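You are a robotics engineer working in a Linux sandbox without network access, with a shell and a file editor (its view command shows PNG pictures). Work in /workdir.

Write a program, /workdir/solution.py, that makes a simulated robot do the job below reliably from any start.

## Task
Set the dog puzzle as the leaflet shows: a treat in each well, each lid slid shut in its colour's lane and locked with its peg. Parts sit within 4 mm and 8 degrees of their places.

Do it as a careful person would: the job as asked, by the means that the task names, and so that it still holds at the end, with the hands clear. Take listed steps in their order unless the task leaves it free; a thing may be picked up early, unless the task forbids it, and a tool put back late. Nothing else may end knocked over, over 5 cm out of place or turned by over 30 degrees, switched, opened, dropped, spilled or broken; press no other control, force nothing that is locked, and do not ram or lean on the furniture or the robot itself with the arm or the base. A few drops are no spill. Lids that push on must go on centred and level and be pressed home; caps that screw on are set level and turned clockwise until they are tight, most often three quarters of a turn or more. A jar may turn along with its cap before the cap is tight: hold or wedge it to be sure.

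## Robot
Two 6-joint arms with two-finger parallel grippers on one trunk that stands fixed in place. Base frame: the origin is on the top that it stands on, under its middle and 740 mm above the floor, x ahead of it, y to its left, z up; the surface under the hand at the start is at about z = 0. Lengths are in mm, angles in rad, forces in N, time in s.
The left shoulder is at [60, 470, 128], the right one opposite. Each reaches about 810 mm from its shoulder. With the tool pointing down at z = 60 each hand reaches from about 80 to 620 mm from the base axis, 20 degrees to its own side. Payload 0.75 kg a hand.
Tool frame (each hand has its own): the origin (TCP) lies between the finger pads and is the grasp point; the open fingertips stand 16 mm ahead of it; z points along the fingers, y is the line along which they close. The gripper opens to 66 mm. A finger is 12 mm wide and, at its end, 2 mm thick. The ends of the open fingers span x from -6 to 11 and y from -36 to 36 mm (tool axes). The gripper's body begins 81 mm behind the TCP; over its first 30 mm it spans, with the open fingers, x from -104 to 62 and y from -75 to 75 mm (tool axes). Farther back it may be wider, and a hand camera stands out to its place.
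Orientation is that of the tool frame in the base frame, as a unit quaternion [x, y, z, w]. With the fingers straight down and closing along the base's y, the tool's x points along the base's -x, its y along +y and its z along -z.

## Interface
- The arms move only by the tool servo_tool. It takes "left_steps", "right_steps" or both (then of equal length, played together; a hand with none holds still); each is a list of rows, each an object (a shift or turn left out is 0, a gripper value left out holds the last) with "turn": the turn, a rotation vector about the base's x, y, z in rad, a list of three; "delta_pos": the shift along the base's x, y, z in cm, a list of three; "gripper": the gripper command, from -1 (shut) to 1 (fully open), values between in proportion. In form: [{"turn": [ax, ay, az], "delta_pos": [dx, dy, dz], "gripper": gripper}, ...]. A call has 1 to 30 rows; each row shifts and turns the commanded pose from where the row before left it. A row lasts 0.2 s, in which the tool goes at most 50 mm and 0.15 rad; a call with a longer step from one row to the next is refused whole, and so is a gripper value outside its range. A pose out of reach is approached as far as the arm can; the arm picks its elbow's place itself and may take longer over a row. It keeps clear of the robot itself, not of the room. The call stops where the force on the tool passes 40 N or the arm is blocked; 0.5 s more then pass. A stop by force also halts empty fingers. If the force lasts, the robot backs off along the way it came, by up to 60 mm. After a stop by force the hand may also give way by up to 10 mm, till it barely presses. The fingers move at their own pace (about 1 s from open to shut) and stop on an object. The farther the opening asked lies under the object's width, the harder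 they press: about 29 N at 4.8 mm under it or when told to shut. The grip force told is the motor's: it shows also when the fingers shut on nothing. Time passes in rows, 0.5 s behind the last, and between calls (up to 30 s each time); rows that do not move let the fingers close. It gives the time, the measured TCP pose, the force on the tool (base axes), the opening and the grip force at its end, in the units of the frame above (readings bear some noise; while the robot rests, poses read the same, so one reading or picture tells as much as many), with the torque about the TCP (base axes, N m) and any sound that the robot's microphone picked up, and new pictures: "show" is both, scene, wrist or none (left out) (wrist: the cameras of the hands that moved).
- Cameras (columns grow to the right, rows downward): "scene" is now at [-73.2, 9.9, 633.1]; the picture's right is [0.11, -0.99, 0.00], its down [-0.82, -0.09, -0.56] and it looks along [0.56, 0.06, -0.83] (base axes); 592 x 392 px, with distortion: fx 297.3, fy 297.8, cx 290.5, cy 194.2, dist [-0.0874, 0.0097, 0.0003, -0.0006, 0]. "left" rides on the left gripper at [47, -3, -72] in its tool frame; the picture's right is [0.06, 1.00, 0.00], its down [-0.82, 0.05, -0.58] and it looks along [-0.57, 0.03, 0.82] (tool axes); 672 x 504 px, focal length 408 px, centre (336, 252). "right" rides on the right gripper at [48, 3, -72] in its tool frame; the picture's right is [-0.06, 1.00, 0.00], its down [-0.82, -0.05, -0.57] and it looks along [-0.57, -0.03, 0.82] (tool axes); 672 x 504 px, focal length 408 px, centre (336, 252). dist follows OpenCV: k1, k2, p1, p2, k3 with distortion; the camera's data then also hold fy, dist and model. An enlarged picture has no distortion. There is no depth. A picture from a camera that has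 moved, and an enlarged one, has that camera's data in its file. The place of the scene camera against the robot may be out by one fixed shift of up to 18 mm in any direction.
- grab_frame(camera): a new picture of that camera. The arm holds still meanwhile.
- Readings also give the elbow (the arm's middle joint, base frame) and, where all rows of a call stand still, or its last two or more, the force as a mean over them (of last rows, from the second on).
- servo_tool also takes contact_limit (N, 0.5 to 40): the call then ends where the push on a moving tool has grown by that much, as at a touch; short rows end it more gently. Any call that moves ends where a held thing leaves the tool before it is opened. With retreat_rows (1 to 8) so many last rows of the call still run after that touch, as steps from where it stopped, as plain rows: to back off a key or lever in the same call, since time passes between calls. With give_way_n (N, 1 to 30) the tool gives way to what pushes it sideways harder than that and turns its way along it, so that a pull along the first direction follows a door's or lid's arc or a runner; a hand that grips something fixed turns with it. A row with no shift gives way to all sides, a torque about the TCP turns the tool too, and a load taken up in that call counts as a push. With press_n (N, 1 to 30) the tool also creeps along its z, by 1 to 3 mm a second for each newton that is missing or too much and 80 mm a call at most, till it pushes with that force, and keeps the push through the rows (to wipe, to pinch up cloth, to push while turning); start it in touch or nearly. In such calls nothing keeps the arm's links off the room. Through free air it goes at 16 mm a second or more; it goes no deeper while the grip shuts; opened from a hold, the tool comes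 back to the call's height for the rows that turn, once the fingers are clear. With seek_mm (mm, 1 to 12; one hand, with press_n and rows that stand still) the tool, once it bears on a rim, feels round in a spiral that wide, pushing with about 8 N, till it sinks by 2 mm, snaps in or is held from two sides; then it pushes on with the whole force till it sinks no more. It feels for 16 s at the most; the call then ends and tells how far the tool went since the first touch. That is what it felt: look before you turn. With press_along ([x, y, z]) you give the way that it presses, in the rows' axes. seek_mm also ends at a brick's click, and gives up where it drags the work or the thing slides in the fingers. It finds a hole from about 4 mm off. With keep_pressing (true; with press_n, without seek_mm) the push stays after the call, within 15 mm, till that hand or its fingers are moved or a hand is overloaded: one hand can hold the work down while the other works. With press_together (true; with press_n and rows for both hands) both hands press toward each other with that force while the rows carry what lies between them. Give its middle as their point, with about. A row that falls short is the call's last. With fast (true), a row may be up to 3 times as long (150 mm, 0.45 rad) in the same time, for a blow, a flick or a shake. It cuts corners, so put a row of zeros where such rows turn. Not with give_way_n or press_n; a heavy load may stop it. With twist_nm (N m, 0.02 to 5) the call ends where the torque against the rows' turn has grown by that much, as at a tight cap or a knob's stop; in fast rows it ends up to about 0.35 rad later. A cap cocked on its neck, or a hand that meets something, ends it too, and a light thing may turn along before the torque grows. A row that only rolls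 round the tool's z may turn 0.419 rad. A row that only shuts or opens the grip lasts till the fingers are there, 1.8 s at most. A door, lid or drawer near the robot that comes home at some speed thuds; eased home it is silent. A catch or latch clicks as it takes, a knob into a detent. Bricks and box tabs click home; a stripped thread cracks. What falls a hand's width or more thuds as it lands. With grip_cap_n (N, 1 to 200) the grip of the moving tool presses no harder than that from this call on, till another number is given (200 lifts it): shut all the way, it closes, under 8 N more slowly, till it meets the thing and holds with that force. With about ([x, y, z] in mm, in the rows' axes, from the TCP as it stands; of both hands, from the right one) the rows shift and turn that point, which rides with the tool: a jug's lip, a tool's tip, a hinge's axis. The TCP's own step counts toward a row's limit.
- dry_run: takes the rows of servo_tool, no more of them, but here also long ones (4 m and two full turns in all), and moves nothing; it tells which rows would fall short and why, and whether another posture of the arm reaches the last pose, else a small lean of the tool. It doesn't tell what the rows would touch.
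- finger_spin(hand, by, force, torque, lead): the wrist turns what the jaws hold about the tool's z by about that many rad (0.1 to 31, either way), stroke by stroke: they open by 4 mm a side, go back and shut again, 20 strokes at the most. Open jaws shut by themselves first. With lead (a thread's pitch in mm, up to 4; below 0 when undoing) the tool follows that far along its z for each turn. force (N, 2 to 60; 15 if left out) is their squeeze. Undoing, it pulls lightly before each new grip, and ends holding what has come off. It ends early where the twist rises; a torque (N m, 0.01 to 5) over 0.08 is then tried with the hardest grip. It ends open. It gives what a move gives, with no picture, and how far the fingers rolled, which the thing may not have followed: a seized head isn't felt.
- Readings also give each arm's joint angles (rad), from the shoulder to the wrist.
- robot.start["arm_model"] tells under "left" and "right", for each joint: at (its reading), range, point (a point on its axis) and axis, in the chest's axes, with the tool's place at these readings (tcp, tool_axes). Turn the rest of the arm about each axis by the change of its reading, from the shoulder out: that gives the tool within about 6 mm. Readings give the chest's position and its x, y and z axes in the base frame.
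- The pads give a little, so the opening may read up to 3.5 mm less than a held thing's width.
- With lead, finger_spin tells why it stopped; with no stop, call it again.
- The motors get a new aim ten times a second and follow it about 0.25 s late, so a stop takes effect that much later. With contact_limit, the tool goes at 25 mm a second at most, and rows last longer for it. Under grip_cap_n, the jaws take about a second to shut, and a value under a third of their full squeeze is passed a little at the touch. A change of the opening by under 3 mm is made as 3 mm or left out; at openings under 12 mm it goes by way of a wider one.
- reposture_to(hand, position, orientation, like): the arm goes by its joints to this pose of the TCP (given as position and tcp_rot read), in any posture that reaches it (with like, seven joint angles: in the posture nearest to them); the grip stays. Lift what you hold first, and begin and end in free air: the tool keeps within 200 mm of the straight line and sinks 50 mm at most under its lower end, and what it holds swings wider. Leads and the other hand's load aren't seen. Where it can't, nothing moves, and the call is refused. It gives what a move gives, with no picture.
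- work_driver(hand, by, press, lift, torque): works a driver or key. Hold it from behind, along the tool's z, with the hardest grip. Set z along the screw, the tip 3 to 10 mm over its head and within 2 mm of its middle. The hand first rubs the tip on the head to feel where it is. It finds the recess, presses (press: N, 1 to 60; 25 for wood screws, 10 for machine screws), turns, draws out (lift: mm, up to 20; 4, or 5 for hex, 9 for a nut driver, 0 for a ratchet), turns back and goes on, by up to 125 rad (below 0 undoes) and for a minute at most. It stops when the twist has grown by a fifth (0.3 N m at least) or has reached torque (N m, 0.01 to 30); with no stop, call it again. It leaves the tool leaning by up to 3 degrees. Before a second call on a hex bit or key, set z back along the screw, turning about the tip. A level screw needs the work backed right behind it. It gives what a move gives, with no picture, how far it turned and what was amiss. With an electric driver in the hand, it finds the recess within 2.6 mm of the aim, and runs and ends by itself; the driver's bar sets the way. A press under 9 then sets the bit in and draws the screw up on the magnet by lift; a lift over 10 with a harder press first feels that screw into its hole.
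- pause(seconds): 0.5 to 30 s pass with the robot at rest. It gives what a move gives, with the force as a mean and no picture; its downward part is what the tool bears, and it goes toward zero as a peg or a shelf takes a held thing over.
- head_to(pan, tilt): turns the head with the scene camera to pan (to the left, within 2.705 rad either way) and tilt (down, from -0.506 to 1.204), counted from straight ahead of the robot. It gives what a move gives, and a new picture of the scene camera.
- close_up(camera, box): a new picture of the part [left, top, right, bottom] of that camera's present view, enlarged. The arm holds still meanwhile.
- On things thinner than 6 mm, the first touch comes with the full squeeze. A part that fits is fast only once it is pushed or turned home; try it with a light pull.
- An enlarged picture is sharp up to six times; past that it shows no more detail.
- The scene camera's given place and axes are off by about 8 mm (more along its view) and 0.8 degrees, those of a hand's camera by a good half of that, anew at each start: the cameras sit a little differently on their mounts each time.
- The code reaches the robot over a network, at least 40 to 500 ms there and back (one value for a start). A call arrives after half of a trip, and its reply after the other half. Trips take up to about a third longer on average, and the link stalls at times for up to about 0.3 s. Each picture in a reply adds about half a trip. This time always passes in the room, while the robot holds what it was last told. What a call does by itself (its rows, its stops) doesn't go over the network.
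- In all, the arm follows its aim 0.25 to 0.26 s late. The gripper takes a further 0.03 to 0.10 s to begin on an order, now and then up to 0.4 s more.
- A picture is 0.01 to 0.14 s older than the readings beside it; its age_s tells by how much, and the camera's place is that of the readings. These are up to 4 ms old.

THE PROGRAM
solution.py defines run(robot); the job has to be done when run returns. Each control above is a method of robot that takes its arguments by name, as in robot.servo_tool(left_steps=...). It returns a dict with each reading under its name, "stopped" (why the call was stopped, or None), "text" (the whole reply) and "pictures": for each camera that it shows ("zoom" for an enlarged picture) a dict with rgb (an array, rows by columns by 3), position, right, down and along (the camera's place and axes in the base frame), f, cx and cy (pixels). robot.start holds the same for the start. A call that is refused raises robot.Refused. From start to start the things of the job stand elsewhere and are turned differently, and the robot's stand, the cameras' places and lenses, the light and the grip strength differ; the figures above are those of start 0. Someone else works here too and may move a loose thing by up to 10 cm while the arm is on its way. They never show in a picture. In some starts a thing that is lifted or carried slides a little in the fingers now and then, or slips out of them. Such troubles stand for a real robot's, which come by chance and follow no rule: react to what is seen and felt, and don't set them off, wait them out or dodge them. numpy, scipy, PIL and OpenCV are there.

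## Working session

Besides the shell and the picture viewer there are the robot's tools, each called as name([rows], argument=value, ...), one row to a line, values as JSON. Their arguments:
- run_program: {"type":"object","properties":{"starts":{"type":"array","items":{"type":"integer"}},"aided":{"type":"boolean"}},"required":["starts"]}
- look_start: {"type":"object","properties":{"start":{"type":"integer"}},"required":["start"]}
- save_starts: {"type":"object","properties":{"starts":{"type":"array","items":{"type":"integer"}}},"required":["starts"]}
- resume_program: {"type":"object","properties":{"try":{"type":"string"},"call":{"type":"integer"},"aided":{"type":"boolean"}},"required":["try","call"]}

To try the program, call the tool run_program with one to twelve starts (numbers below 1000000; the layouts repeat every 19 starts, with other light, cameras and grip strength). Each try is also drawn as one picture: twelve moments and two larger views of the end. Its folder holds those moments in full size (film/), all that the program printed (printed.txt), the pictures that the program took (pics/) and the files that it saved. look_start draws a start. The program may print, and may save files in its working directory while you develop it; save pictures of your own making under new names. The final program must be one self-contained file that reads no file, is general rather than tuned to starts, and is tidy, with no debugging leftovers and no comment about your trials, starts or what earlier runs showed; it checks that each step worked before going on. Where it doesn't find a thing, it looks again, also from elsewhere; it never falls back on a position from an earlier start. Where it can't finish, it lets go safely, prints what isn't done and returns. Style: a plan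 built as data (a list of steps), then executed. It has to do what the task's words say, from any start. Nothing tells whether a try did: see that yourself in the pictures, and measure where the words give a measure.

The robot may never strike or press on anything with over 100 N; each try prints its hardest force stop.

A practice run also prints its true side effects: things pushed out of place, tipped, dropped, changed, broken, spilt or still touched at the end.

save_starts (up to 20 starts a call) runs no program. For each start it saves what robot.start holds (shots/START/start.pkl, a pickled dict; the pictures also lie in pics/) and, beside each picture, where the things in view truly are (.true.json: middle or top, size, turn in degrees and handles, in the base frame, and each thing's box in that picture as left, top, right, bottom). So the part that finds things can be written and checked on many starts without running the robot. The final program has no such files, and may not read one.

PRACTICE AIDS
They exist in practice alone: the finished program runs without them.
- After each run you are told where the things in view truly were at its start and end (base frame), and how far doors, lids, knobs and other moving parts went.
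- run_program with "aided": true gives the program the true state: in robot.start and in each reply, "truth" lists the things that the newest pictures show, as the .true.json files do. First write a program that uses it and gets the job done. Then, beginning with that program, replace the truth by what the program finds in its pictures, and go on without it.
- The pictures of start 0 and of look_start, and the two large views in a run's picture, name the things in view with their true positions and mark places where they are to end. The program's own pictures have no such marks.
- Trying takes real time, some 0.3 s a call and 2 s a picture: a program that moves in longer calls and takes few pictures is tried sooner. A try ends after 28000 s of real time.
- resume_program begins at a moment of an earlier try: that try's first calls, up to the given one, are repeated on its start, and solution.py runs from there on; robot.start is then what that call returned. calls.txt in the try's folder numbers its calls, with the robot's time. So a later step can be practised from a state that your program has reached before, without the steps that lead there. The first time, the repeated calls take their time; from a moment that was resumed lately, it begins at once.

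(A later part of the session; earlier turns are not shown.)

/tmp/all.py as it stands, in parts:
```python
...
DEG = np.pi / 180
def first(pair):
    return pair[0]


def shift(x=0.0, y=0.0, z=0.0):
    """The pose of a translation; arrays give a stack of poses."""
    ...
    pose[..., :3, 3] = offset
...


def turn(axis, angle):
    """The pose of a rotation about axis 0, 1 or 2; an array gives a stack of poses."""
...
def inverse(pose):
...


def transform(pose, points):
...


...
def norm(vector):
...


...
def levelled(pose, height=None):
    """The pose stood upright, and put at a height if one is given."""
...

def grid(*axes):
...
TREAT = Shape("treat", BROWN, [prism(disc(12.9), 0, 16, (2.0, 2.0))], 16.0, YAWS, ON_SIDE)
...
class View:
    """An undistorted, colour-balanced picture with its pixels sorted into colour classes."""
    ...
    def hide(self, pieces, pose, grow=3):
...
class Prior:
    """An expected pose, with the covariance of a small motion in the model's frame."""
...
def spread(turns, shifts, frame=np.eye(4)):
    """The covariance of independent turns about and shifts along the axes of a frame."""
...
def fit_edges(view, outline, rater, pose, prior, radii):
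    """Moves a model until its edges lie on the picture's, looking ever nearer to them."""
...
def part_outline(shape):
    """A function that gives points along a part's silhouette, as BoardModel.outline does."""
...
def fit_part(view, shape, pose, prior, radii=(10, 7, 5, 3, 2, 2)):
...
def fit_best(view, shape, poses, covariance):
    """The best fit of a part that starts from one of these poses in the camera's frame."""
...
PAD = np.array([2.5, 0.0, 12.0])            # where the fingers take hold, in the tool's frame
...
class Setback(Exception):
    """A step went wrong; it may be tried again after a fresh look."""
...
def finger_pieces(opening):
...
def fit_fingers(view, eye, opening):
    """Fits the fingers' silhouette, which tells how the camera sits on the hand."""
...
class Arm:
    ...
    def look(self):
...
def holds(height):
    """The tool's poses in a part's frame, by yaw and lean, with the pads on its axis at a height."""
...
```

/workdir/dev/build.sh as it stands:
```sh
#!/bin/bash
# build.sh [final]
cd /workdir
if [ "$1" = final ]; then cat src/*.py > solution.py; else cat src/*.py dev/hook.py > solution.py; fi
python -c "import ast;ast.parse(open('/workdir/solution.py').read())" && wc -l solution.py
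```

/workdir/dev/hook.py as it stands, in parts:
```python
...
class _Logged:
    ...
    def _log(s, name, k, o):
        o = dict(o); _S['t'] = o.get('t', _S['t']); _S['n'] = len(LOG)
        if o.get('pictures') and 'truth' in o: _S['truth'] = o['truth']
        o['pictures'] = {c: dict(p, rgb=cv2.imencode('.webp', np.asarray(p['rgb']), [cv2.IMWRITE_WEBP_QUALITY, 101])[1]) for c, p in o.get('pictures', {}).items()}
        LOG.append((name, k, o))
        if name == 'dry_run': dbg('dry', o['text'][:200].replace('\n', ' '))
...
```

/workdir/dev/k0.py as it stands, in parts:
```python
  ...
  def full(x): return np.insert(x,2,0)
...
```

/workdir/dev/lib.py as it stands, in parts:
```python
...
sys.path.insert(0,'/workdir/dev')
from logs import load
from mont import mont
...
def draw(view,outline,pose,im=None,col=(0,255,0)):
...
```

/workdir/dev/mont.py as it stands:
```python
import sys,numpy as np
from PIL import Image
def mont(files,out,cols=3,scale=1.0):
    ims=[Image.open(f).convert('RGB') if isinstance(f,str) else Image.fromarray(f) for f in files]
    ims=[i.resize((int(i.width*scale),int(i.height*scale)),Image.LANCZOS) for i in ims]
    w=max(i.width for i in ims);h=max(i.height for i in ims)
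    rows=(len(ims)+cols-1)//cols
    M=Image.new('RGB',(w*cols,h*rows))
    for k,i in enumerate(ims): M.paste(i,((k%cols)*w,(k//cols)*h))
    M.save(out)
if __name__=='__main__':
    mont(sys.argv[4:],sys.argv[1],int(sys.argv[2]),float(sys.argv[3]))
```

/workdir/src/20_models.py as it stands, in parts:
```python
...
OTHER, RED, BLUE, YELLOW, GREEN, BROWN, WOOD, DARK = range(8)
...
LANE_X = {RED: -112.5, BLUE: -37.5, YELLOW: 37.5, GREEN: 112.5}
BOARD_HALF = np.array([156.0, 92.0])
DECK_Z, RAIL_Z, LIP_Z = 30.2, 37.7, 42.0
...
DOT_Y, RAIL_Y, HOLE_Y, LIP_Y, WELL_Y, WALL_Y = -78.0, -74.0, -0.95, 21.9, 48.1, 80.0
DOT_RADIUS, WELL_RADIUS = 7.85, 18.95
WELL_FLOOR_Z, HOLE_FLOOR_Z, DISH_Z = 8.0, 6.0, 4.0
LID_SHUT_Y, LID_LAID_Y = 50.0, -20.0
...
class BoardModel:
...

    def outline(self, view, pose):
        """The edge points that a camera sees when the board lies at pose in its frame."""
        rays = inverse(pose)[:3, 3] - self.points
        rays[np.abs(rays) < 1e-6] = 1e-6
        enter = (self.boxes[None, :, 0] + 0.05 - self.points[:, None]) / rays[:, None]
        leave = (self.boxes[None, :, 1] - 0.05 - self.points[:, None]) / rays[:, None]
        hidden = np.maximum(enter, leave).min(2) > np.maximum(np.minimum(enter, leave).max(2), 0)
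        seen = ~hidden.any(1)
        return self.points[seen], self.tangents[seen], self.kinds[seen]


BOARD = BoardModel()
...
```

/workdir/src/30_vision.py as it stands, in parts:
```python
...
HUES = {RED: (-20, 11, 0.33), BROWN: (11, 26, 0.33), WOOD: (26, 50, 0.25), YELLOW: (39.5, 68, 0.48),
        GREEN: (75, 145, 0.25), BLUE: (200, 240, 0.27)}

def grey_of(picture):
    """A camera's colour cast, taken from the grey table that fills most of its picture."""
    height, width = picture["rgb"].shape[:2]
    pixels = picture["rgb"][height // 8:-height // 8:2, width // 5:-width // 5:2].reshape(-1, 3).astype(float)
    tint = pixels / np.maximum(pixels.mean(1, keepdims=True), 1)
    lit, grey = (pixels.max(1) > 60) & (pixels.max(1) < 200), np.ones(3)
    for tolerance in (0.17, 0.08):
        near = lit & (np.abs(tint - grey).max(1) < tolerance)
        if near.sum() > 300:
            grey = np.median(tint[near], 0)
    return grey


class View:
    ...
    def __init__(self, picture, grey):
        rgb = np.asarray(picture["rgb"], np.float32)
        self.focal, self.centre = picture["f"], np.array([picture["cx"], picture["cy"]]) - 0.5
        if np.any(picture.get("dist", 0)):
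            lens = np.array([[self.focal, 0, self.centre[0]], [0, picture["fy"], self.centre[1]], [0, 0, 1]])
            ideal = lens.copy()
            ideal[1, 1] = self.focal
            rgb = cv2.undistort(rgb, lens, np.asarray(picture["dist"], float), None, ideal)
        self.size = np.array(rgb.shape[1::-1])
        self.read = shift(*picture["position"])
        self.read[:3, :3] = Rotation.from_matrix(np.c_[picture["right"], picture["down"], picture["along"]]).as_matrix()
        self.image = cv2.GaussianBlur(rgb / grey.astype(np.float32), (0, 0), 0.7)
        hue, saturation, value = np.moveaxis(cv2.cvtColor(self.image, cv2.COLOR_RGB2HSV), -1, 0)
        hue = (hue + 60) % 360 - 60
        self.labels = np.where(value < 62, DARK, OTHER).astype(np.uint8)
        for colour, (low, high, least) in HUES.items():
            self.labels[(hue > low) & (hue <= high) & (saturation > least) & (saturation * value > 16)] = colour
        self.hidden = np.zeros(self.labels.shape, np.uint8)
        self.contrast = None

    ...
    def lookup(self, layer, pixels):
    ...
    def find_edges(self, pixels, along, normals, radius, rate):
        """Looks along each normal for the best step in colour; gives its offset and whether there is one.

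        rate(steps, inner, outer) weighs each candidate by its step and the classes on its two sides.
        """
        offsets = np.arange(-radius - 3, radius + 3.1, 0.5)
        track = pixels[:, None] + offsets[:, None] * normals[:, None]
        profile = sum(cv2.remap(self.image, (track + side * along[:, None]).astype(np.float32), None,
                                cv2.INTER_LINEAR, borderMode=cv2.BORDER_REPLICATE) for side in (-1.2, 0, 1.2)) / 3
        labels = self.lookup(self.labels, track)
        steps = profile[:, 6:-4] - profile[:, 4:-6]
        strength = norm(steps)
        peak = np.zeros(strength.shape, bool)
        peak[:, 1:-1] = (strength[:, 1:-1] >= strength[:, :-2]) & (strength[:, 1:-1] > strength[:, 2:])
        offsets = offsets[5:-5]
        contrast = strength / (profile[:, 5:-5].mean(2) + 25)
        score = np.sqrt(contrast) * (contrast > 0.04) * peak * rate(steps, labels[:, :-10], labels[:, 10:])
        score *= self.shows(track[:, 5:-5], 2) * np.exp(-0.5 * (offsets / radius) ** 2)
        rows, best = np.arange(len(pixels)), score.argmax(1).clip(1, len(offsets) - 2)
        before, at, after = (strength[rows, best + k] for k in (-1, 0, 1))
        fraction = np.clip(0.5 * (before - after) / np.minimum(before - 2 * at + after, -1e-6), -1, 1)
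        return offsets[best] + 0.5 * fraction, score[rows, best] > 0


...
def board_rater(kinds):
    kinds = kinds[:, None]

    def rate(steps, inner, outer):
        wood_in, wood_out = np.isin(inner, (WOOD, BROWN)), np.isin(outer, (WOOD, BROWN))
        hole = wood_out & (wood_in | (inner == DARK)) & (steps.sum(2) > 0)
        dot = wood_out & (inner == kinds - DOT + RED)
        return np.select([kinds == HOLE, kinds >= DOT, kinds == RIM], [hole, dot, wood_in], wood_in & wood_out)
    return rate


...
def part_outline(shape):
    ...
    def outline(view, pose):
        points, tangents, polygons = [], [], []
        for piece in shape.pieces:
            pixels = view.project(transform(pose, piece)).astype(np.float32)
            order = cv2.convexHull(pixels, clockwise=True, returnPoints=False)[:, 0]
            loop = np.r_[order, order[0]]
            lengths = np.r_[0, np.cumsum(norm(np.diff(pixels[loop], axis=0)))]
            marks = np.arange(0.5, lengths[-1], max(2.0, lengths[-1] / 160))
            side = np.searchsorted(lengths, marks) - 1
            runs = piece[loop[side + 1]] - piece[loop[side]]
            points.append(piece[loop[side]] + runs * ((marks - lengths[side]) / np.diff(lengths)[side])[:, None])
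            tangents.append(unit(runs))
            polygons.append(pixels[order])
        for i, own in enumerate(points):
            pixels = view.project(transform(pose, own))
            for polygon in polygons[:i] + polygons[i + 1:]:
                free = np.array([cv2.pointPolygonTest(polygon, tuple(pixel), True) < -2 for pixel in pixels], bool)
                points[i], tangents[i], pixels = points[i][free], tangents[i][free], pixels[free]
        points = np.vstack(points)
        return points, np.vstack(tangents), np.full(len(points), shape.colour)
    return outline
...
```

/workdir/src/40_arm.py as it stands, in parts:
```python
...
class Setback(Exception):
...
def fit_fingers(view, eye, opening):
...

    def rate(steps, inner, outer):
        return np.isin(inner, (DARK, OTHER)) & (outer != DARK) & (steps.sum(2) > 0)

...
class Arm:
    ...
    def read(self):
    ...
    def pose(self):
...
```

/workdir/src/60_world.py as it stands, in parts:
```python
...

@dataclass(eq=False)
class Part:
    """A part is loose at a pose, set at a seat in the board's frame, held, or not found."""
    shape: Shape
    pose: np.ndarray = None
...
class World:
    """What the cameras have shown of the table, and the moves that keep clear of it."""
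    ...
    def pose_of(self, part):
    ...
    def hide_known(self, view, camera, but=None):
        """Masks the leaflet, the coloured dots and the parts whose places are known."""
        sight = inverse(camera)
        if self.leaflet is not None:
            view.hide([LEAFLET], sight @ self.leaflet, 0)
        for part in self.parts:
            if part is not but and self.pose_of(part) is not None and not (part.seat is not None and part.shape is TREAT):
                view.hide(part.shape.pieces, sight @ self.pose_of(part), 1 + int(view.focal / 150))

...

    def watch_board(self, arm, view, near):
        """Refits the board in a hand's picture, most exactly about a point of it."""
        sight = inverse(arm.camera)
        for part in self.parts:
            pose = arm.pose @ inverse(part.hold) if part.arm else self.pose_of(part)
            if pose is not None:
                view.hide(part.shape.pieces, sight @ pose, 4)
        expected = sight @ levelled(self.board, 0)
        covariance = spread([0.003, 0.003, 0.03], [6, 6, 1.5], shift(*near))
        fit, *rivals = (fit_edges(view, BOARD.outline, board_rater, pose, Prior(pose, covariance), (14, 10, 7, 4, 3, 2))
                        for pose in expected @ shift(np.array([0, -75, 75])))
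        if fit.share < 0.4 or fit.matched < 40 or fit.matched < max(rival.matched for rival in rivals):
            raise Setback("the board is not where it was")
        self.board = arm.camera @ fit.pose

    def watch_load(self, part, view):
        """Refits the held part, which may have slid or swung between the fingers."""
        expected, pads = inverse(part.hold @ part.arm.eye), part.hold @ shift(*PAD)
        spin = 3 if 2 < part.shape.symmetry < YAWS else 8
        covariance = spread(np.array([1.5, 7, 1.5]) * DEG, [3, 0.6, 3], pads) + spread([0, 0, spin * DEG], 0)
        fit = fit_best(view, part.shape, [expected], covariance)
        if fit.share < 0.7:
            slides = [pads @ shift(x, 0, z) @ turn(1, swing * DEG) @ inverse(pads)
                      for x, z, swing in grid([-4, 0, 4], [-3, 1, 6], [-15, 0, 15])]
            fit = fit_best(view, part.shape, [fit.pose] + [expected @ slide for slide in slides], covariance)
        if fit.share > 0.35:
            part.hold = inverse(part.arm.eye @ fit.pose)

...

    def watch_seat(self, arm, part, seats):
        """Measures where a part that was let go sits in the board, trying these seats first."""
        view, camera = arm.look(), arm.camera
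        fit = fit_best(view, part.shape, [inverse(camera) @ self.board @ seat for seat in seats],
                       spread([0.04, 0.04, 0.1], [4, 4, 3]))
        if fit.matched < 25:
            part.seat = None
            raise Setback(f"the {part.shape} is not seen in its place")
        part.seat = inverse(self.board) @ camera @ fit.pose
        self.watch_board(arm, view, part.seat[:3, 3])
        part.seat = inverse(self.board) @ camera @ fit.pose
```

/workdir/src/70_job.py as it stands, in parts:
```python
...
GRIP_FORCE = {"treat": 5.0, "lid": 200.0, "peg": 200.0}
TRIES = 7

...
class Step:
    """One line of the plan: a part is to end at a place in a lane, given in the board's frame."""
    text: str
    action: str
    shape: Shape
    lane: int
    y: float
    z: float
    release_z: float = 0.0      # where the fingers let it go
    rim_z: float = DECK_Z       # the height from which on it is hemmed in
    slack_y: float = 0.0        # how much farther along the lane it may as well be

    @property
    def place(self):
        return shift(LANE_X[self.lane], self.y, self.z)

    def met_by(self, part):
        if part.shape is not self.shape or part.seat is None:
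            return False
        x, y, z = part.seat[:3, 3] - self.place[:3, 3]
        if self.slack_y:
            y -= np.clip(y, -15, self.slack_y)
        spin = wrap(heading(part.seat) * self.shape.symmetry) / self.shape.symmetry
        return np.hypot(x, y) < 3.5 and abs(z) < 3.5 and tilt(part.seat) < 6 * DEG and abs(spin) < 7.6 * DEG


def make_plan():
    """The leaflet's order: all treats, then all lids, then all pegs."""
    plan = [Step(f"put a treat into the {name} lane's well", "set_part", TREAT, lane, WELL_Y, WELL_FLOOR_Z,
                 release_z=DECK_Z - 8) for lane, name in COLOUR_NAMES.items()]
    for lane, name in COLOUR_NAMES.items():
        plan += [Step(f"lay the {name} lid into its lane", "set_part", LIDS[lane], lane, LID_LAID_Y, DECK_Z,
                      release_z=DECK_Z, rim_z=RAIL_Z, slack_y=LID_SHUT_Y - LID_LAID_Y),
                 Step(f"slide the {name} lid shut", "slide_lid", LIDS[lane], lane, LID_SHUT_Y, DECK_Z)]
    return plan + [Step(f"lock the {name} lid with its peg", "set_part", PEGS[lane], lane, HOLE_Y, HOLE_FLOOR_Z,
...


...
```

```bash
cd /workdir; python - <<'E'
import re
def sub(f,a,b,n=1):
    s=open(f).read(); assert s.count(a)>=1,(f,a); open(f,'w').write(s.replace(a,b) if n==0 else s.replace(a,b,n))
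sub('src/20_models.py','WELL_FLOOR_Z, HOLE_FLOOR_Z, DISH_Z = 8.0, 6.0, 4.0','WELL_FLOOR_Z, HOLE_FLOOR_Z, DISH_Z = 10.0, 10.0, 4.0')
sub('src/20_models.py','''    def outline(self, view, pose):
        """The edge points that a camera sees when the board lies at pose in its frame."""
        rays = inverse(pose)[:3, 3] - self.points
        rays[np.abs(rays) < 1e-6] = 1e-6
        enter = (self.boxes[None, :, 0] + 0.05 - self.points[:, None]) / rays[:, None]
        leave = (self.boxes[None, :, 1] - 0.05 - self.points[:, None]) / rays[:, None]
        hidden = np.maximum(enter, leave).min(2) > np.maximum(np.minimum(enter, leave).max(2), 0)
        seen = ~hidden.any(1)
        return self.points[seen], self.tangents[seen], self.kinds[seen]
''','''    def hides(self, points, pose):
        """Which points of the board's frame it hides from a camera in whose frame it lies at pose."""
        rays = inverse(pose)[:3, 3] - points
        rays[np.abs(rays) < 1e-6] = 1e-6
        enter = (self.boxes[None, :, 0] + 0.05 - points[:, None]) / rays[:, None]
        leave = (self.boxes[None, :, 1] - 0.05 - points[:, None]) / rays[:, None]
        boxed = np.maximum(enter, leave).min(2) > np.maximum(np.minimum(enter, leave).max(2), 0)
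        exits = (points + rays * (DECK_Z - points[:, 2:]) / rays[:, 2:])[:, :2]
        through_well = norm(exits[:, None] - grid(list(LANE_X.values()), [WELL_Y])).min(1) < WELL_RADIUS
        return boxed.any(1) | ((points[:, 2] < DECK_Z - 1.5) & (np.abs(exits) < BOARD_HALF).all(1) & ~through_well)

    def outline(self, view, pose):
        """The edge points that a camera sees when the board lies at pose in its frame."""
        seen = ~self.hides(self.points, pose)
        return self.points[seen], self.tangents[seen], self.kinds[seen]
''')
sub('src/30_vision.py','''def grey_of(picture):''','''def likeness(image, colours):
    """How well the pixels suit each of these colour classes: from 0 to 1, and one half on its border."""
    hue, saturation, value = np.moveaxis(cv2.cvtColor(image, cv2.COLOR_RGB2HSV), -1, 0)
    hue = (hue + 60) % 360 - 60
    return [np.clip(0.5 + np.minimum(np.minimum(hue - low, high - hue) / 12,
                                     np.minimum((saturation - least) / 0.3, saturation * value / 20 - 0.8)), 0, 1)
            for low, high, least in map(HUES.get, colours)]


def classify(image):
    labels = np.where(image.max(-1) < 62, DARK, OTHER).astype(np.uint8)
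    for colour, suits in zip(HUES, likeness(image, HUES)):
        labels[suits > 0.5] = colour
    return labels


def grey_of(picture):''')
sub('src/30_vision.py','''        hue, saturation, value = np.moveaxis(cv2.cvtColor(self.image, cv2.COLOR_RGB2HSV), -1, 0)
        hue = (hue + 60) % 360 - 60
        self.labels = np.where(value < 62, DARK, OTHER).astype(np.uint8)
        for colour, (low, high, least) in HUES.items():
            self.labels[(hue > low) & (hue <= high) & (saturation > least) & (saturation * value > 16)] = colour
        self.hidden = np.zeros(self.labels.shape, np.uint8)
''','''        self.labels = classify(self.image)
        self.hidden = np.zeros(self.labels.shape, np.uint8)
        self.board = None           # the board's pose before the camera, where it may hide parts
''')
sub('src/30_vision.py','''        rate(steps, inner, outer) weighs each candidate by its step and the classes on its two sides.''','''        rate(steps, inner, outer) weighs each candidate by its step and the colours on its two sides.''')
sub('src/30_vision.py','''        labels = self.lookup(self.labels, track)
        steps =''','''        sides = (profile[:, :-2] + profile[:, 1:-1] + profile[:, 2:]) / 3
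        steps =''')
sub('src/30_vision.py','rate(steps, labels[:, :-10], labels[:, 10:])','rate(steps, sides[:, :-8], sides[:, 8:])')
sub('src/30_vision.py','''    def rate(steps, inner, outer):
        wood_in''','''    def rate(steps, *sides):
        inner, outer = map(classify, sides)
        wood_in''')
sub('src/30_vision.py','''        points = np.vstack(points)
        return points, np.vstack(tangents), np.full(len(points), shape.colour)''','''        points, tangents = np.vstack(points), np.vstack(tangents)
        if view.board is not None:
            seen = ~BOARD.hides(transform(inverse(view.board) @ pose, points), view.board)
            points, tangents = points[seen], tangents[seen]
        return points, tangents, np.full(len(points), shape.colour)''')
sub('src/30_vision.py','''    kinds = kinds[:, None]
    return lambda steps, inner, outer: (inner == kinds) & (outer != kinds)
''','''    def rate(steps, *sides):
        inner, outer = (likeness(side, kinds[:1])[0] for side in sides)
        return np.clip((inner - outer - 0.1) / 0.4, 0, 1) * (inner > 0.3)
    return rate
''')
sub('src/40_arm.py','''        return np.isin(inner, (DARK, OTHER)) & (outer != DARK) & (steps.sum(2) > 0)''','''        return np.isin(classify(inner), (DARK, OTHER)) & (classify(outer) != DARK) & (steps.sum(2) > 0)''')
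sub('dev/hook.py','''{c: dict(p, rgb=cv2.imencode('.webp', np.asarray(p['rgb']), [cv2.IMWRITE_WEBP_QUALITY, 101])[1]) for c, p in o.get('pictures', {}).items()}''','''{c: dict(p, rgb=None) for c, p in o.get('pictures', {}).items()}''')
E
cat > dev/logs.py <<'E'
import pickle,cv2,glob,os,numpy as np
def rundir(pat): return sorted(glob.glob(f'/workdir/runs/{pat}*'))[-1]
def load(pat,decode=False):
    d=rundir(pat); L=pickle.load(open(d+'/log.pkl','rb'))
    files=sorted(glob.glob(d+'/pics/*.png'),key=lambda f:int(os.path.basename(f).split('_')[0]))
    for n,k,o in L:
        if o:
            for c,p in o['pictures'].items():
                f=next((f for f in files if f.endswith('_'+c+'.png')),None)
                if f: files.remove(f)
                p['file']=f
                if decode: p['rgb']=picture(p)['rgb']
    return L
def picture(p): return dict(p,rgb=cv2.imread(p['file'])[...,::-1].copy())
def pic(L,n):
    while not L[n][2]['pictures']: n-=1
    return picture(list(L[n][2]['pictures'].values())[0])
E
cat > dev/ovl.py <<'E'
# ovl.py run cols scale n1 n2 ... -> m.png of overlays (or raw pictures)
import sys,pickle,glob,cv2
from mont import mont
from logs import *
O=pickle.load(open(rundir(sys.argv[1])+'/ov.pkl','rb'));L=None;ims=[]
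for a in sys.argv[4:]:
    n=int(a.rstrip('r'))
    if n in O and not a.endswith('r'): ims.append(cv2.imdecode(O[n],1)[...,::-1].copy())
    else:
        L=L or load(sys.argv[1]); ims.append(pic(L,n)['rgb'])
mont(ims,'/workdir/dev/m.png',int(sys.argv[2]),float(sys.argv[3]))
E
sed -i 's/^from logs import load/from logs import load,pic,picture,rundir/' dev/lib.py
cd dev; python - <<'E'
from lib import *
L=load('009')
for n in (3,8,56):
    a=pic(L,n)['rgb']; b=cv2.imdecode(list(L[n][2]['pictures'].values())[0]['rgb'],1); print(n,np.abs(a.astype(int)-b).max())
E
```

```text
3 0
8 0
56 0
```

```bash
cd /workdir; cat > dev/sub.py <<'E'
def sub(f,a,b,n=1):
    f='/workdir/'+f
    s=open(f).read(); assert s.count(a)>=1,(f,a); open(f,'w').write(s.replace(a,b) if n==0 else s.replace(a,b,n))
def between(f,a,z,b):
    """replace from start of a up to (not including) z"""
    f='/workdir/'+f
    s=open(f).read(); i=s.index(a); j=s.index(z,i+1) if z else len(s); open(f,'w').write(s[:i]+b+s[j:])
E
cd dev; python - <<'E'
from sub import *
sub('src/60_world.py',''' is not None and not (part.seat is not None and part.shape is TREAT):''',''' is not None:''')
between('src/60_world.py','    def watch_board','    def watch_load','''    def watch_board(self, arm, view, near):
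        """Refits the board in a hand's picture, most exactly about a point of it."""
        sight, bare = inverse(arm.camera), view.hidden.copy()
        for part in self.parts:
            pose = arm.pose @ inverse(part.hold) if part.arm else self.pose_of(part)
            if pose is not None:
                view.hide(part.shape.pieces, sight @ pose, 4)
        expected = sight @ levelled(self.board, 0)
        covariance = spread([0.003, 0.003, 0.03], [6, 6, 1.5], shift(*near))
        fit, *rivals = (fit_edges(view, BOARD.outline, board_rater, pose, Prior(pose, covariance), (14, 10, 7, 4, 3, 2))
                        for pose in expected @ shift(np.array([0, -75, 75])))
        if fit.share < 0.4 or fit.matched < 40 or fit.matched < max(rival.matched for rival in rivals):
            raise Setback("the board is not where it was")
        self.board, view.board, view.hidden = arm.camera @ fit.pose, fit.pose, bare

''')
between('src/60_world.py','    def watch_seat',None,'''    def watch_seat(self, arm, part, seats):
        """Measures where a part that was let go sits in the board, trying these seats first."""
        view = arm.look()
        part.seat = seats[0]
        self.watch_board(arm, view, part.seat[:3, 3])
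        fit = fit_best(view, part.shape, [view.board @ seat for seat in seats], SEAT_SPREAD[part.shape.kind])
        if fit.matched < 25 or fit.share < 0.4:
            part.pose, part.seat = self.pose_of(part), None
            raise Setback(f"the {part.shape} is not seen in its place")
        part.seat = inverse(view.board) @ fit.pose
''')
sub('src/60_world.py','''

@dataclass(eq=False)
class Part:''','''SEAT_SPREAD = {"treat": spread([0.01, 0.01, 0.1], [4, 4, 0.3]), "lid": spread([0.03, 0.03, 0.05], [2, 5, 1.0]),
               "peg": spread([0.02, 0.02, 0.05], [1, 1, 5], shift(z=DECK_Z - HOLE_FLOOR_Z))}


@dataclass(eq=False)
class Part:''')
sub('src/70_job.py','''    slack_y: float = 0.0 ''','''    tolerance: float = 3.5
    slack_y: float = 0.0 ''')
sub('src/70_job.py','np.hypot(x, y) < 3.5 and','np.hypot(x, y) < self.tolerance and')
sub('src/70_job.py','release_z=DECK_Z - 8)','release_z=DECK_Z - 9.5, tolerance=8.0)')
sub('src/70_job.py','TRIES = 7','TRIES = 3')
E
cat > t2.py <<'E'
from lib import *
L=load('009')
class R: start=dict(L[0][2],pictures={c:picture(p) for c,p in L[0][2]['pictures'].items()})
w=World(R); arm=w.arms[1]
p=pic(L,4); arm.grey=grey_of(p); f=fit_fingers(View(p,arm.grey),arm.eye,66); print(f.share); arm.eye=inverse(f.pose)
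arm.errors[:6]=[1.2,.2,-.5,-.9,-2.1,-2.1]
ims=[]
for n in (42,44,47,56):
    arm.reply=L[n][2]; v=View(pic(L,n),arm.grey); v.hide(finger_pieces(arm.opening),inverse(arm.eye),4)
    part=w.parts[0]
    if n<56:
        hold=holds(12.)[0,6]; exp=inverse(hold@arm.eye)
        fit=fit_best(v,TREAT,[exp],spread(np.array([1.5,7,1.5])*DEG,[3,.6,3],hold@shift(*PAD)))
        h=inverse(arm.eye@fit.pose); print(n,fit.matched,fit.expected,transform(h,PAD),np.arctan2(h[2,0],-h[2,2])/DEG)
    else:
        w.board=shift(173.3,15.7,0)@turn(2,91.8*DEG); arm.look=lambda:v
        w.watch_seat(arm,part,[shift(-112.5,48.1,10)]); print(part.seat[:3,3]); fit=fit_part(v,TREAT,v.board@part.seat,Prior(v.board@part.seat,SEAT_SPREAD['treat'])); print(fit.matched,fit.expected)
    ims.append(np.ascontiguousarray(draw(v,part_outline(TREAT),fit.pose)[30:290,200:460]))
mont(ims,'m.png',4,1.3)
E
python t2.py
```

```text
0.9811320754716981Traceback (most recent call last):
  File "/workdir/dev/t2.py", line 9, in <module>
    arm.reply=L[n][2]; v=View(pic(L,n),arm.grey); v.hide(finger_pieces(arm.opening),inverse(arm.eye),4)
                                                                       ^^^^^^^^^^^
  File "/tmp/all.py", line 757, in opening
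    return self.reply[f"{self.side}_gripper_width"]
           ~~~~~~~~~~^^^^^^^^^^^^^^^^^^^^^^^^^^^^^^
KeyError: 'right_gripper_width'
```

```bash
cd /workdir/dev; cat >> logs.py <<'E'
def reading(L,n):
    while 'left_position' not in L[n][2]: n-=1
    return L[n][2]
E
sed -i 's/^from logs import load,pic,picture,rundir/from logs import load,pic,picture,rundir,reading/' lib.py; sed -i 's/arm.reply=L\[n\]\[2\]/arm.reply=reading(L,n)/' t2.py; python t2.py
```

```text
0.9811320754716981
42 88 107 [ 0.36  0.1  12.62] 1.7876762718671817
44 90 106 [ 0.24  0.03 12.63] 0.359218150075785
47 87 106 [ 0.1   0.07 12.43] -1.4496145607128148
[-111.66   48.59   10.03]
55 111
```

```bash
cd /workdir; dev/build.sh
```

```text
1762 solution.py
```

run_program(starts=[12], aided=true)

```text
start 12: the program ran to its end; ended at 615 s after 320 calls; force stops 0; side effects: none; picture: runs/010_start12/film.png
truly, at the start (base frame, mm): dog puzzle board middle [172.0, 13.0, 21.0], turned 91.0 degrees; dog treat middle [301.0, -215.0, 12.0], turned -118.0 degrees; red sliding lid middle [368.0, 35.0, 16.0], turned -94.0 degrees; round peg middle [415.0, -116.0, 26.0], turned -133.0 degrees; dog treat middle [273.0, -268.0, 12.0], turned -118.0 degrees; blue sliding lid middle [130.0, 301.0, 16.0], turned -85.0 degrees; square peg middle [437.0, 180.0, 26.0], turned -43.0 degrees; dog treat middle [354.0, -243.0, 12.0], turned -118.0 degrees; yellow sliding lid middle [428.0, 350.0, 16.0], turned -24.0 degrees; six-sided peg middle [481.0, -251.0, 26.0], turned 34.0 degrees; dog treat middle [326.0, -296.0, 12.0], turned -118.0 degrees; green sliding lid middle [332.0, 203.0, 16.0], turned -88.0 degrees; oval peg middle [309.0, 326.0, 26.0], turned -115.0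 degrees; treat dish middle [313.0, -256.0, 4.0], turned -118.0 degrees; leaflet middle [668.0, 12.0, 133.0], turned -89.0 degrees
truly, at the end (base frame, mm): dog puzzle board middle [171.0, 12.0, 21.0], turned 91.0 degrees; dog treat middle [125.0, -103.0, 18.0], turned 157.0 degrees; red sliding lid middle [368.0, 35.0, 16.0], turned -94.0 degrees; round peg middle [415.0, -116.0, 26.0], turned -133.0 degrees; blue sliding lid middle [130.0, 301.0, 16.0], turned -85.0 degrees; square peg middle [437.0, 180.0, 26.0], turned -43.0 degrees; dog treat middle [164.0, -212.0, 8.0], turned -11.0 degrees; yellow sliding lid middle [121.0, 48.0, 46.0], turned -89.0 degrees; six-sided peg middle [172.0, 50.0, 36.0], turned 151.0 degrees; dog treat middle [326.0, -296.0, 12.0], turned -118.0 degrees; green sliding lid middle [332.0, 203.0, 16.0], turned -88.0 degrees; oval peg middle [309.0, 326.0, 26.0], turned -115.0 degrees; treat dish middle [313.0, -256.0, 4.0], turned -118.0 degrees
While trying to put a treat into the red lane's well: the dog treat is not seen in its place.
While trying to put a treat into the red lane's well: no hand can take the dog treat where it lies.
While trying to put a treat into the red lane's well: no hand can take the dog treat where it lies.
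While trying to put a treat into the blue lane's well: no hand can take the dog treat where it lies.
While trying to put a treat into the blue lane's well: the dog treat is not where it was.
While trying to put a treat into the blue lane's well: no hand can take the dog treat where it lies.
While trying to put a treat into the yellow lane's well: the dog treat is not where it was.
Not done: put a treat into the red lane's well; put a treat into the blue lane's well; put a treat into the green lane's well; lay the red lid into its lane; slide the red lid shut; lay the blue lid into its lane; slide the blue lid shut; lay the green lid into its lane; slide the green lid shut; lock the red lid with its peg; lock the blue lid with its peg; lock the green lid with its peg.
```

```bash
cd /workdir; grep -v "found\|fit_board\|leaflet" runs/010_start12/dbg.txt | sed -n '11,400p' | cut -c1-220
```

```text
  29   88 STEP put a treat into the red lane's well
  29   88   plan right cost 4.1 lean -0 span 371
  32   97   loose 77/102 76/102 (305.9 -210.9 3.1) h-3.2 t0.0 err(4.9 4.1 -0.9)-5.2
  32   97   plan right cost 3.2 lean -0 span 370
  37  104     glide (-1.2 2.7 -62.6) (1.7 1.4 -33.9) (0.5 -0.4 -12.4) (0.1 0.4 -4.8) (0.0 0.2 0.5) z33 F(2 1 3)
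  38  104   loose 108/150 45/147 (306.4 -210.7 4.0) h-5.0 t0.0 err(5.4 4.3 0.0)-7.0
  38  104     glide (0.6 0.4 -2.6) z30 F(2 1 3)
  40  107     glide (0.6 0.4 -16.6) (0.4 -0.4 -6.9) (-0.6 -0.4 0.2) z16 F(1 0 3)
  41  109     grip 0.0 -> 24.7 4.8
  43  112   load 93/105 pad (-1.1 0.1 10.7) lean 4.7 side -0.1 (307.3 -209.0 82.8) h-4.2 t4.2 err(5.3 4.0 -0.2)-6.2
  43  112   insert
  45  117   load 89/105 pad (-1.1 0.1 10.7) lean 4.3 side -0.1 (129.4 -103.1 82.3) h-88.9 t1.3 err(3.4 0.9 1.3)-6.9
  45  117   board 290/330 158/305 134/205 (173.1 15.5 0.7) h91.9 t0.1 err(1.1 2.5 0.7)0.9
  45  117     glide (-0.7 4.5 -6.7) z76 F(-1 -7 -1)
  48  121     glide (-0.7 4.5 -34.7) (1.0 2.0 -11.9) (-0.1 0.4 -3.3) (-0.3 -0.0 0.1) z48 F(0 1 3)
  49  121   load 81/105 pad (-1.0 0.2 10.7) lean 3.5 side -0.2 (128.9 -98.6 47.6) h-86.5 t0.6 err(3.9 1.4 1.6)-5.5
  49  121   board 176/212 105/208 78/125 (173.7 15.4 0.1) h91.8 t0.0 err(1.7 2.4 0.1)0.8
  61  134     glide (0.2 0.0 -13.3) (0.4 0.0 -5.2) (-0.6 -0.8 0.0) (2.3 0.2 2.5) (1.3 1.1 2.7) (-0.7 1.0 2.4) (-0.3 3.0 2.3) (0.4 1.2 1.4) (0.7 -1.6 0.3) (-0.8 -0.5 -0.9) (-0.9 -0.3 -1.1) (0.6 -0.8 -1.5) (0.9 -0.3 -1.7) 
  66  140     glide (0.9 -0.3 -12.7) (-0.0 -1.7 -12.6) (-0.6 -0.6 -11.1) (-0.5 -0.6 -9.6) (-0.5 -0.4 -5.6) (-0.1 1.2 -1.2) z23 F(-1 -2 1)
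  67  142     glide (0.0 0.0 -3.7) (-0.5 -1.0 -1.1) z31 F(0 1 4)
  68  143     grip 32.7 -> 31.2 0.1
  71  145   board 458/525 268/447 264/400 (173.5 15.4 -0.0) h91.7 t0.1 err(1.5 2.4 -0.0)0.7
  71  145 SETBACK watch_seat the dog treat is not seen in its place
  71  145   seat 41/117 None
  71  145   recover
  74  154   scene board (173.5 15.7 0.0) h91.7 t0.0 err(1.5 2.7 0.0)0.7
  75  156 STEP put a treat into the red lane's well
  75  156 SETBACK plan_pick no hand can take the dog treat where it lies
  75  156   recover
  77  164   scene board (173.5 15.7 0.0) h91.7 t0.0 err(1.5 2.7 0.0)0.7
  78  166 STEP put a treat into the red lane's well
  78  166 SETBACK plan_pick no hand can take the dog treat where it lies
  78  166   recover
  80  174   scene board (173.5 15.7 0.0) h91.7 t0.0 err(1.5 2.7 0.0)0.7
  81  176 STEP put a treat into the blue lane's well
  81  176 SETBACK plan_pick no hand can take the dog treat where it lies
  81  176   recover
  83  184   scene board (173.5 15.7 0.0) h91.7 t0.0 err(1.5 2.7 0.0)0.7
  84  186 STEP put a treat into the blue lane's well
  85  186 dry every row is in reach
  85  186   plan right cost 4.8 lean -0 span 406
  88  200 SETBACK watch_loose the dog treat is not where it was
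  88  200   loose 16/120 41/129 None
  88  200   recover
  92  210   scene board (173.5 15.7 0.0) h91.7 t0.0 err(1.5 2.7 0.0)0.7
  94  219 STEP put a treat into the blue lane's well
  94  219 SETBACK plan_pick no hand can take the dog treat where it lies
  94  219   recover
  96  222   scene board (173.5 15.8 0.0) h91.8 t0.0 err(1.5 2.8 0.0)0.8
  97  224 STEP put a treat into the yellow lane's well
  97  224   plan left cost 9.7 lean 40 span 465
  99  237 SETBACK watch_loose the dog treat is not where it was
  99  237   loose 4/152 None
  99  237   recover
 102  244   scene board (173.5 15.7 0.0) h91.7 t0.0 err(1.5 2.7 0.0)0.7
 106  257 STEP put a treat into the yellow lane's well
 106  257   plan right cost 4.1 lean -0 span 315
 109  266   loose 85/103 84/103 (278.9 -263.8 3.8) h0.3 t0.0 err(5.9 4.2 -0.2)-1.7
 109  266   plan right cost 3.3 lean -0 span 316
 114  273     glide (-1.0 0.8 -65.9) (3.7 2.5 -35.3) (-0.2 -0.8 -13.7) (0.1 -0.6 -4.9) (0.4 0.5 0.1) z34 F(1 0 4)
 115  273   loose 111/148 111/148 (278.9 -263.9 4.1) h2.7 t0.1 err(5.9 4.1 0.1)0.7
 115  273     glide (0.3 0.4 -3.6) z30 F(1 0 4)
 118  277     glide (0.3 0.4 -17.6) (0.3 0.6 -7.6) (-0.8 -0.8 0.0) (-0.1 -0.0 1.4) z16 F(-0 -0 2)
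 119  279     grip 0.0 -> 24.7 5.2
 121  281   load 87/104 pad (-0.5 -0.0 11.0) lean 3.3 side 0.4 (280.7 -262.7 83.6) h-0.4 t2.6 err(5.7 4.3 -0.4)-2.4
 121  281   insert
 124  292   load 89/102 pad (-1.1 0.1 10.1) lean 5.7 side 0.3 (127.6 48.2 82.1) h134.9 t4.3 err(1.6 1.2 1.1)-4.1
 124  292   board 281/316 169/357 136/226 (173.6 15.4 0.0) h91.6 t0.1 err(1.6 2.4 0.0)0.6
 125  294     glide (-3.3 3.4 -7.1) (4.3 0.5 -3.3) z75 F(2 14 -0)
 128  297     glide (4.3 0.5 -31.3) (0.8 1.6 -11.7) (0.4 -0.2 -5.1) (0.2 -0.3 0.1) z47 F(-0 2 3)
 129  297   load 77/102 pad (-1.2 0.1 10.0) lean 5.6 side 0.4 (124.1 52.0 46.9) h136.1 t0.6 err(1.1 2.0 1.9)-4.9
 129  297   board 195/227 130/213 110/196 (173.5 15.5 -0.1) h91.6 t0.1 err(1.5 2.5 -0.1)0.6
 134  304     glide (0.2 -0.4 -12.9) (-1.5 0.3 -5.0) (-0.5 0.4 0.4) (-0.1 3.7 5.0) (-0.4 0.7 2.3) (-0.4 0.2 1.9) z34 F(-1 -8 -1)
 139  310     glide (-0.4 0.1 -9.1) (0.8 -2.3 -9.5) (0.2 -1.6 -7.3) (-0.7 0.6 -4.6) (-1.0 -0.1 -2.0) (-0.6 -0.6 0.4) z23 F(2 2 3)
 141  312     glide (0.0 0.0 -2.1) (0.1 -0.5 -1.6) (0.2 -0.8 -1.4) z31 F(0 3 5)
 142  318     grip 32.7 -> 27.0 0.1
 145  320   board 388/426 252/420 190/320 (173.3 14.6 -0.8) h91.9 t0.0 err(2.3 2.6 -0.8)0.9
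 145  320   seat 52/96 (41.2 48.0 10.0) h45.6 t0.0 true(41.8 47.3 10.0)
 145  320 STEP put a treat into the green lane's well
 145  320   plan right cost 0.3 lean -0 span 391
 148  332   loose 85/108 85/108 (359.7 -237.6 3.3) h-0.2 t0.0 err(5.7 5.4 -0.7)-2.2
 148  332   plan right cost 0.3 lean -0 span 391
 153  340     glide (1.2 -0.1 -59.7) (2.2 2.4 -35.2) (-0.3 0.4 -12.0) (0.1 0.5 -4.1) (-0.3 0.2 -0.4) z33 F(1 1 4)
 154  340   loose 113/148 48/147 (359.7 -238.1 3.9) h-1.2 t0.0 err(5.7 4.9 -0.1)-3.2
 154  340     glide (-0.2 -0.3 -3.7) z30 F(1 1 4)
 156  343     glide (-0.2 -0.3 -17.8) (0.6 -0.0 -7.4) (-0.0 -0.4 -0.7) z16 F(1 1 2)
 157  346     grip 0.0 -> 24.7 5.1
 159  348   load 98/105 pad (-0.5 0.1 11.5) lean 5.1 side -0.3 (361.5 -235.8 82.1) h0.9 t4.9 err(5.5 6.2 -0.9)-1.1
 159  348   stand_aside
 161  358   load 76/104 pad (-0.7 0.3 10.8) lean 5.5 side 0.1 (171.2 -210.9 85.7) h-75.4 t0.6 err(5.2 2.1 1.7)-1.4
 165  365     glide (-1.2 0.9 -73.7) (-0.4 2.4 -47.1) (0.1 0.2 -22.0) (0.2 -0.2 -8.3) (-0.1 -0.9 0.2) z12 F(1 0 3)
 169  370     glide (-0.1 -0.9 -14.8) (0.4 0.3 -10.8) (0.4 0.3 -6.4) (0.3 0.0 -3.2) (-0.1 -0.9 -1.1) z-3 F(0 -1 7)
 170  371     grip 32.7 -> 32.7 0.0
 173  375 STEP put a treat into the green lane's well
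 173  375   plan right cost 0.5 lean -0 span 297
 175  381   loose 97/103 96/103 (169.9 -209.4 -0.1) h-74.6 t0.0 err(5.9 2.6 -0.1)-1.6
 175  381   plan right cost 0.5 lean -0 span 298
 180  390     glide (-2.4 2.7 -66.6) (1.4 2.5 -41.4) (0.6 0.9 -16.1) (0.4 -0.9 -6.1) (0.2 0.5 0.2) z30 F(2 0 3)
 181  390   loose 126/149 126/149 (170.2 -209.5 0.5) h-74.5 t0.0 err(6.2 2.5 0.5)-1.5
 181  390     glide (0.5 0.4 -3.3) z26 F(2 0 3)
 184  394     glide (0.5 0.4 -17.3) (0.6 0.6 -6.5) (-0.4 -1.0 -0.8) (0.1 0.4 0.4) z12 F(2 2 3)
 185  396     grip 0.0 -> 24.7 4.8
 187  398   load 92/105 pad (0.1 -0.2 12.1) lean 3.6 side 0.3 (170.4 -207.8 83.2) h-74.4 t3.4 err(5.4 2.2 -0.8)-1.4
 187  398   stand_aside
 189  409   load 94/105 pad (-0.1 -0.6 11.1) lean 5.0 side 0.6 (135.9 -215.7 86.3) h-166.8 t1.5 err(5.9 1.3 1.3)-3.8
 193  415     glide (-0.9 5.7 -74.3) (0.9 -0.1 -48.6) (-0.1 0.4 -24.7) (-0.4 -0.2 -8.3) (0.0 -0.2 -0.1) z12 F(1 1 3)
 197  420     glide (0.0 -0.2 -15.1) (-0.1 -0.3 -11.1) (0.4 0.7 -6.7) (0.0 0.7 -3.7) (0.1 -0.7 -0.9) z-3 F(1 0 7)
 198  421     grip 32.7 -> 32.7 0.1
 201  425 STEP put a treat into the green lane's well
 201  425   plan right cost 0.5 lean -0 span 286
 203  431   loose 98/103 99/103 (135.0 -209.9 0.3) h-0.9 t0.0 err(6.0 2.1 0.3)-4.9
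 203  431   plan right cost 0.5 lean -0 span 286
 208  439     glide (-0.4 2.4 -68.6) (0.3 2.5 -41.3) (-0.2 1.5 -15.9) (0.6 -0.3 -6.1) (0.6 -0.3 0.4) z30 F(0 2 3)
 209  439   loose 132/149 130/149 (134.8 -210.3 0.3) h-2.7 t0.0 err(5.8 1.7 0.3)-6.7
 209  439     glide (0.4 -0.8 -3.7) z26 F(0 2 3)
 211  442     glide (0.4 -0.8 -17.7) (-1.2 -0.3 -7.4) (-0.9 0.2 -0.8) z12 F(2 0 3)
 212  444     grip 0.0 -> 24.7 4.6
 214  447   load 99/105 pad (0.4 -0.0 12.9) lean 0.7 side -0.3 (133.9 -209.4 82.5) h0.3 t0.8 err(4.9 1.6 -0.5)-3.7
 214  447   stand_aside
 216  459   load 100/104 pad (-0.2 -0.1 11.8) lean 2.8 side 0.0 (167.0 -216.2 87.1) h-89.6 t2.4 err(5.0 2.8 1.1)-4.6
 220  465     glide (3.0 6.2 -75.1) (-2.4 2.0 -49.2) (-0.2 0.0 -24.4) (0.5 -0.7 -8.2) (-0.1 -0.3 -0.0) z12 F(1 2 3)
 224  469     glide (-0.1 -0.3 -15.0) (0.1 0.4 -10.3) (0.2 -0.0 -7.5) (-0.1 0.5 -3.8) (0.2 -0.4 -1.1) z-3 F(-0 -1 7)
 225  470     grip 32.7 -> 32.7 0.1
 228  474 STEP lay the yellow lid into its lane
 228  474   plan left cost 1.2 lean -0 span 396
 231  484   loose 160/160 160/160 (425.0 356.4 0.3) h157.1 t0.1 err(-3.0 6.4 0.3)1.1
 231  484   plan left cost 0.4 lean -0 span 398
 235  490     glide (2.7 -2.8 -53.5) (2.0 -0.7 -24.9) (-0.1 0.4 -8.6) (0.6 -0.2 -0.1) z45 F(0 2 3)
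 236  490   loose 131/142 132/142 (425.3 356.5 0.7) h157.0 t0.1 err(-2.7 6.5 0.7)1.0
 236  490     glide (0.9 -0.1 -3.6) z42 F(0 2 3)
 239  496     glide (0.9 -0.1 -27.7) (-0.2 0.8 -18.3) (-0.4 0.4 -8.3) (0.8 0.0 0.6) z18 F(0 0 2)
 240  497     grip 0.0 -> 20.5 22.0
 242  500   load 125/125 pad (0.7 -0.6 15.4) lean 0.9 side -0.5 (427.2 356.4 82.2) h157.2 t1.0 err(-2.8 6.4 1.2)1.2
 242  500   insert
 244  505   load 125/126 pad (0.7 -0.6 15.5) lean 0.9 side -0.6 (192.3 60.4 78.3) h92.7 t1.9 err(1.3 3.4 2.3)0.7
 244  505   board 230/251 158/246 122/184 (173.5 15.0 -0.2) h92.0 t0.1 err(2.5 3.0 -0.2)1.0
 245  507     glide (-0.1 -7.2 -3.5) (0.3 1.3 -3.1) z75 F(0 4 -1)
 247  509     glide (0.3 1.3 -31.1) (1.2 -2.4 -10.5) (-0.2 -0.7 -2.0) z47 F(2 -2 2)
 248  509   load 118/124 pad (0.6 -0.5 15.7) lean 1.5 side -0.6 (192.4 53.8 48.6) h91.9 t0.1 err(1.4 2.8 0.6)0.9
 248  509   board 180/207 139/199 100/169 (173.2 14.8 -0.0) h92.0 t0.1 err(2.2 2.8 -0.0)1.0
 249  511     glide (-0.5 -0.9 -6.9) (-0.2 -0.3 -0.8) z42 F(1 -0 3)
 252  515     glide (-0.2 -0.3 -11.8) (-0.3 -0.0 -7.3) (0.3 0.2 -2.6) (0.6 0.4 -0.4) z31 F(0 -1 3)
 252  515     glide (0.0 0.0 -0.9) z46 F(0 -1 3)
 253  516     grip 28.5 -> 28.5 0.1
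 256  519   board 352/372 257/437 183/252 (173.4 14.8 -0.4) h92.0 t0.1 err(2.4 2.8 -0.4)1.0
 256  519   seat 158/160 (37.0 -19.4 30.4) h0.1 t1.4 true(37.7 -19.7 30.0)
 256  519 STEP slide the yellow lid shut
 258  521   board 355/390 253/463 135/239 (173.3 14.8 0.1) h92.0 t0.1 err(2.3 2.8 0.1)1.0
 258  521   seat 143/154 (36.6 -19.4 30.2) h0.1 t2.6 true(37.7 -19.7 30.0)
 262  526     glide (2.2 -2.0 -14.0) (-0.4 0.2 -7.4) (-2.0 -1.5 0.1) (-1.2 -1.7 1.8) (-0.0 -1.7 2.6) z72 F(-1 7 1)
 265  530     glide (-0.0 -1.7 -17.4) (-0.7 3.1 -10.6) (0.9 0.7 -2.5) (0.1 -0.3 0.8) z52 F(0 -1 4)
 271  540     glide (-68.3 -2.7 0.7) (-56.8 -2.2 0.8) (-45.6 -1.0 -2.3) (-33.6 -1.7 0.1) (-22.1 -0.5 0.1) (-9.8 0.2 0.3) (-1.6 0.2 -0.5) z52 F(2 -9 -2)
 280  549     glide (-11.1 -0.2 -0.6) (-7.6 -0.2 -0.9) (-3.9 -0.3 0.6) (-1.4 -0.9 0.4) (-1.2 -0.9 0.2) (-1.5 -0.8 0.1) (-1.2 -0.7 -0.1) (-1.3 -0.5 -0.0) (-1.1 1.2 -0.3) (-0.6 1.1 -0.4) z52 F(4 -0 -4)
 281  550     grip 43.6 -> 44.1 1.1
 284  553   board 283/305 206/441 116/187 (173.2 14.8 -0.4) h92.0 t0.1 err(2.2 2.8 -0.4)1.0
 284  553   seat 41/64 (37.8 49.7 30.4) h0.6 t2.9 true(36.9 49.4 30.0)
 284  553 STEP lock the yellow lid with its peg
 284  553   plan right cost 1.7 lean -10 span 466
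 288  565   loose 131/139 133/139 (486.8 -243.6 0.7) h34.2 t0.0 err(5.8 7.4 0.7)0.2
 288  565   plan right cost 0.9 lean -10 span 468
 290  568   loose 123/141 123/141 (486.9 -243.4 1.4) h34.6 t0.2 err(5.9 7.6 1.4)0.6
 290  568   plan right cost 0.9 lean -10 span 468
 294  573     glide (1.4 3.6 -55.6) (0.4 0.2 -26.0) (0.3 0.4 -10.0) (0.3 -0.8 -1.7) z67 F(1 0 3)
 295  573   loose 157/160 156/160 (487.1 -243.6 0.5) h34.4 t0.2 err(6.1 7.4 0.5)0.4
 296  575     glide (0.4 -1.0 -6.7) (-0.2 -0.1 -0.0) z63 F(2 0 3)
 299  579     glide (-0.2 -0.1 -22.0) (0.3 0.1 -12.2) (-0.5 -0.6 -3.7) (0.6 -0.2 -0.1) z40 F(3 -1 4)
 300  580     grip 0.0 -> 22.0 21.9
 302  583   load 103/106 pad (-1.4 0.9 38.5) lean -9.8 side -0.9 (490.7 -242.9 81.9) h34.0 t0.7 err(6.7 7.1 -0.1)1.0
 302  583   insert
 304  589   load 72/105 73/105 pad (-1.5 0.8 38.7) lean -9.7 side -0.4 (174.8 48.6 80.6) h152.2 t1.4 err(0.8 1.6 0.6)1.2
 304  589   board 112/167 64/111 91/235 (172.9 14.7 -0.1) h92.1 t0.0 err(1.9 2.7 -0.1)1.1
 304  589     glide (-2.3 3.7 -5.7) z75 F(-1 -4 0)
 306  592     glide (-2.3 3.7 -33.7) (1.9 4.1 -7.8) (0.5 0.0 -2.3) z47 F(1 2 3)
 307  592   load 43/104 47/106 pad (-1.9 1.3 39.4) lean -10.7 side -0.8 (172.0 52.2 48.5) h151.6 t0.8 err(1.0 2.2 -0.5)0.6
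 307  592   board 134/173 59/101 105/230 (172.8 14.3 -0.0) h92.1 t0.1 err(1.8 2.3 -0.0)1.1
 310  597     glide (0.4 -0.4 -14.3) (1.7 -0.2 -2.5) (1.3 -0.1 -2.2) (0.3 0.0 -0.0) z34 F(1 4 3)
 313  601     glide (0.3 0.0 -11.0) (-0.1 -1.0 -8.8) (-0.5 0.3 -4.1) (-0.9 0.7 -0.9) z23 F(0 2 3)
 315  604     glide (0.0 0.0 -13.1) (-0.1 -0.3 -5.7) (-0.1 -0.2 -0.4) z50 F(-1 0 3)
 316  605     grip 30.0 -> 30.0 0.1
 319  608   board 182/237 52/91 142/325 (172.4 14.6 -0.1) h92.0 t0.1 err(1.4 2.6 -0.1)1.0
 319  608   seat 50/110 (37.6 -1.3 11.8) h59.4 t0.2 true(38.0 -1.7 10.0)
```

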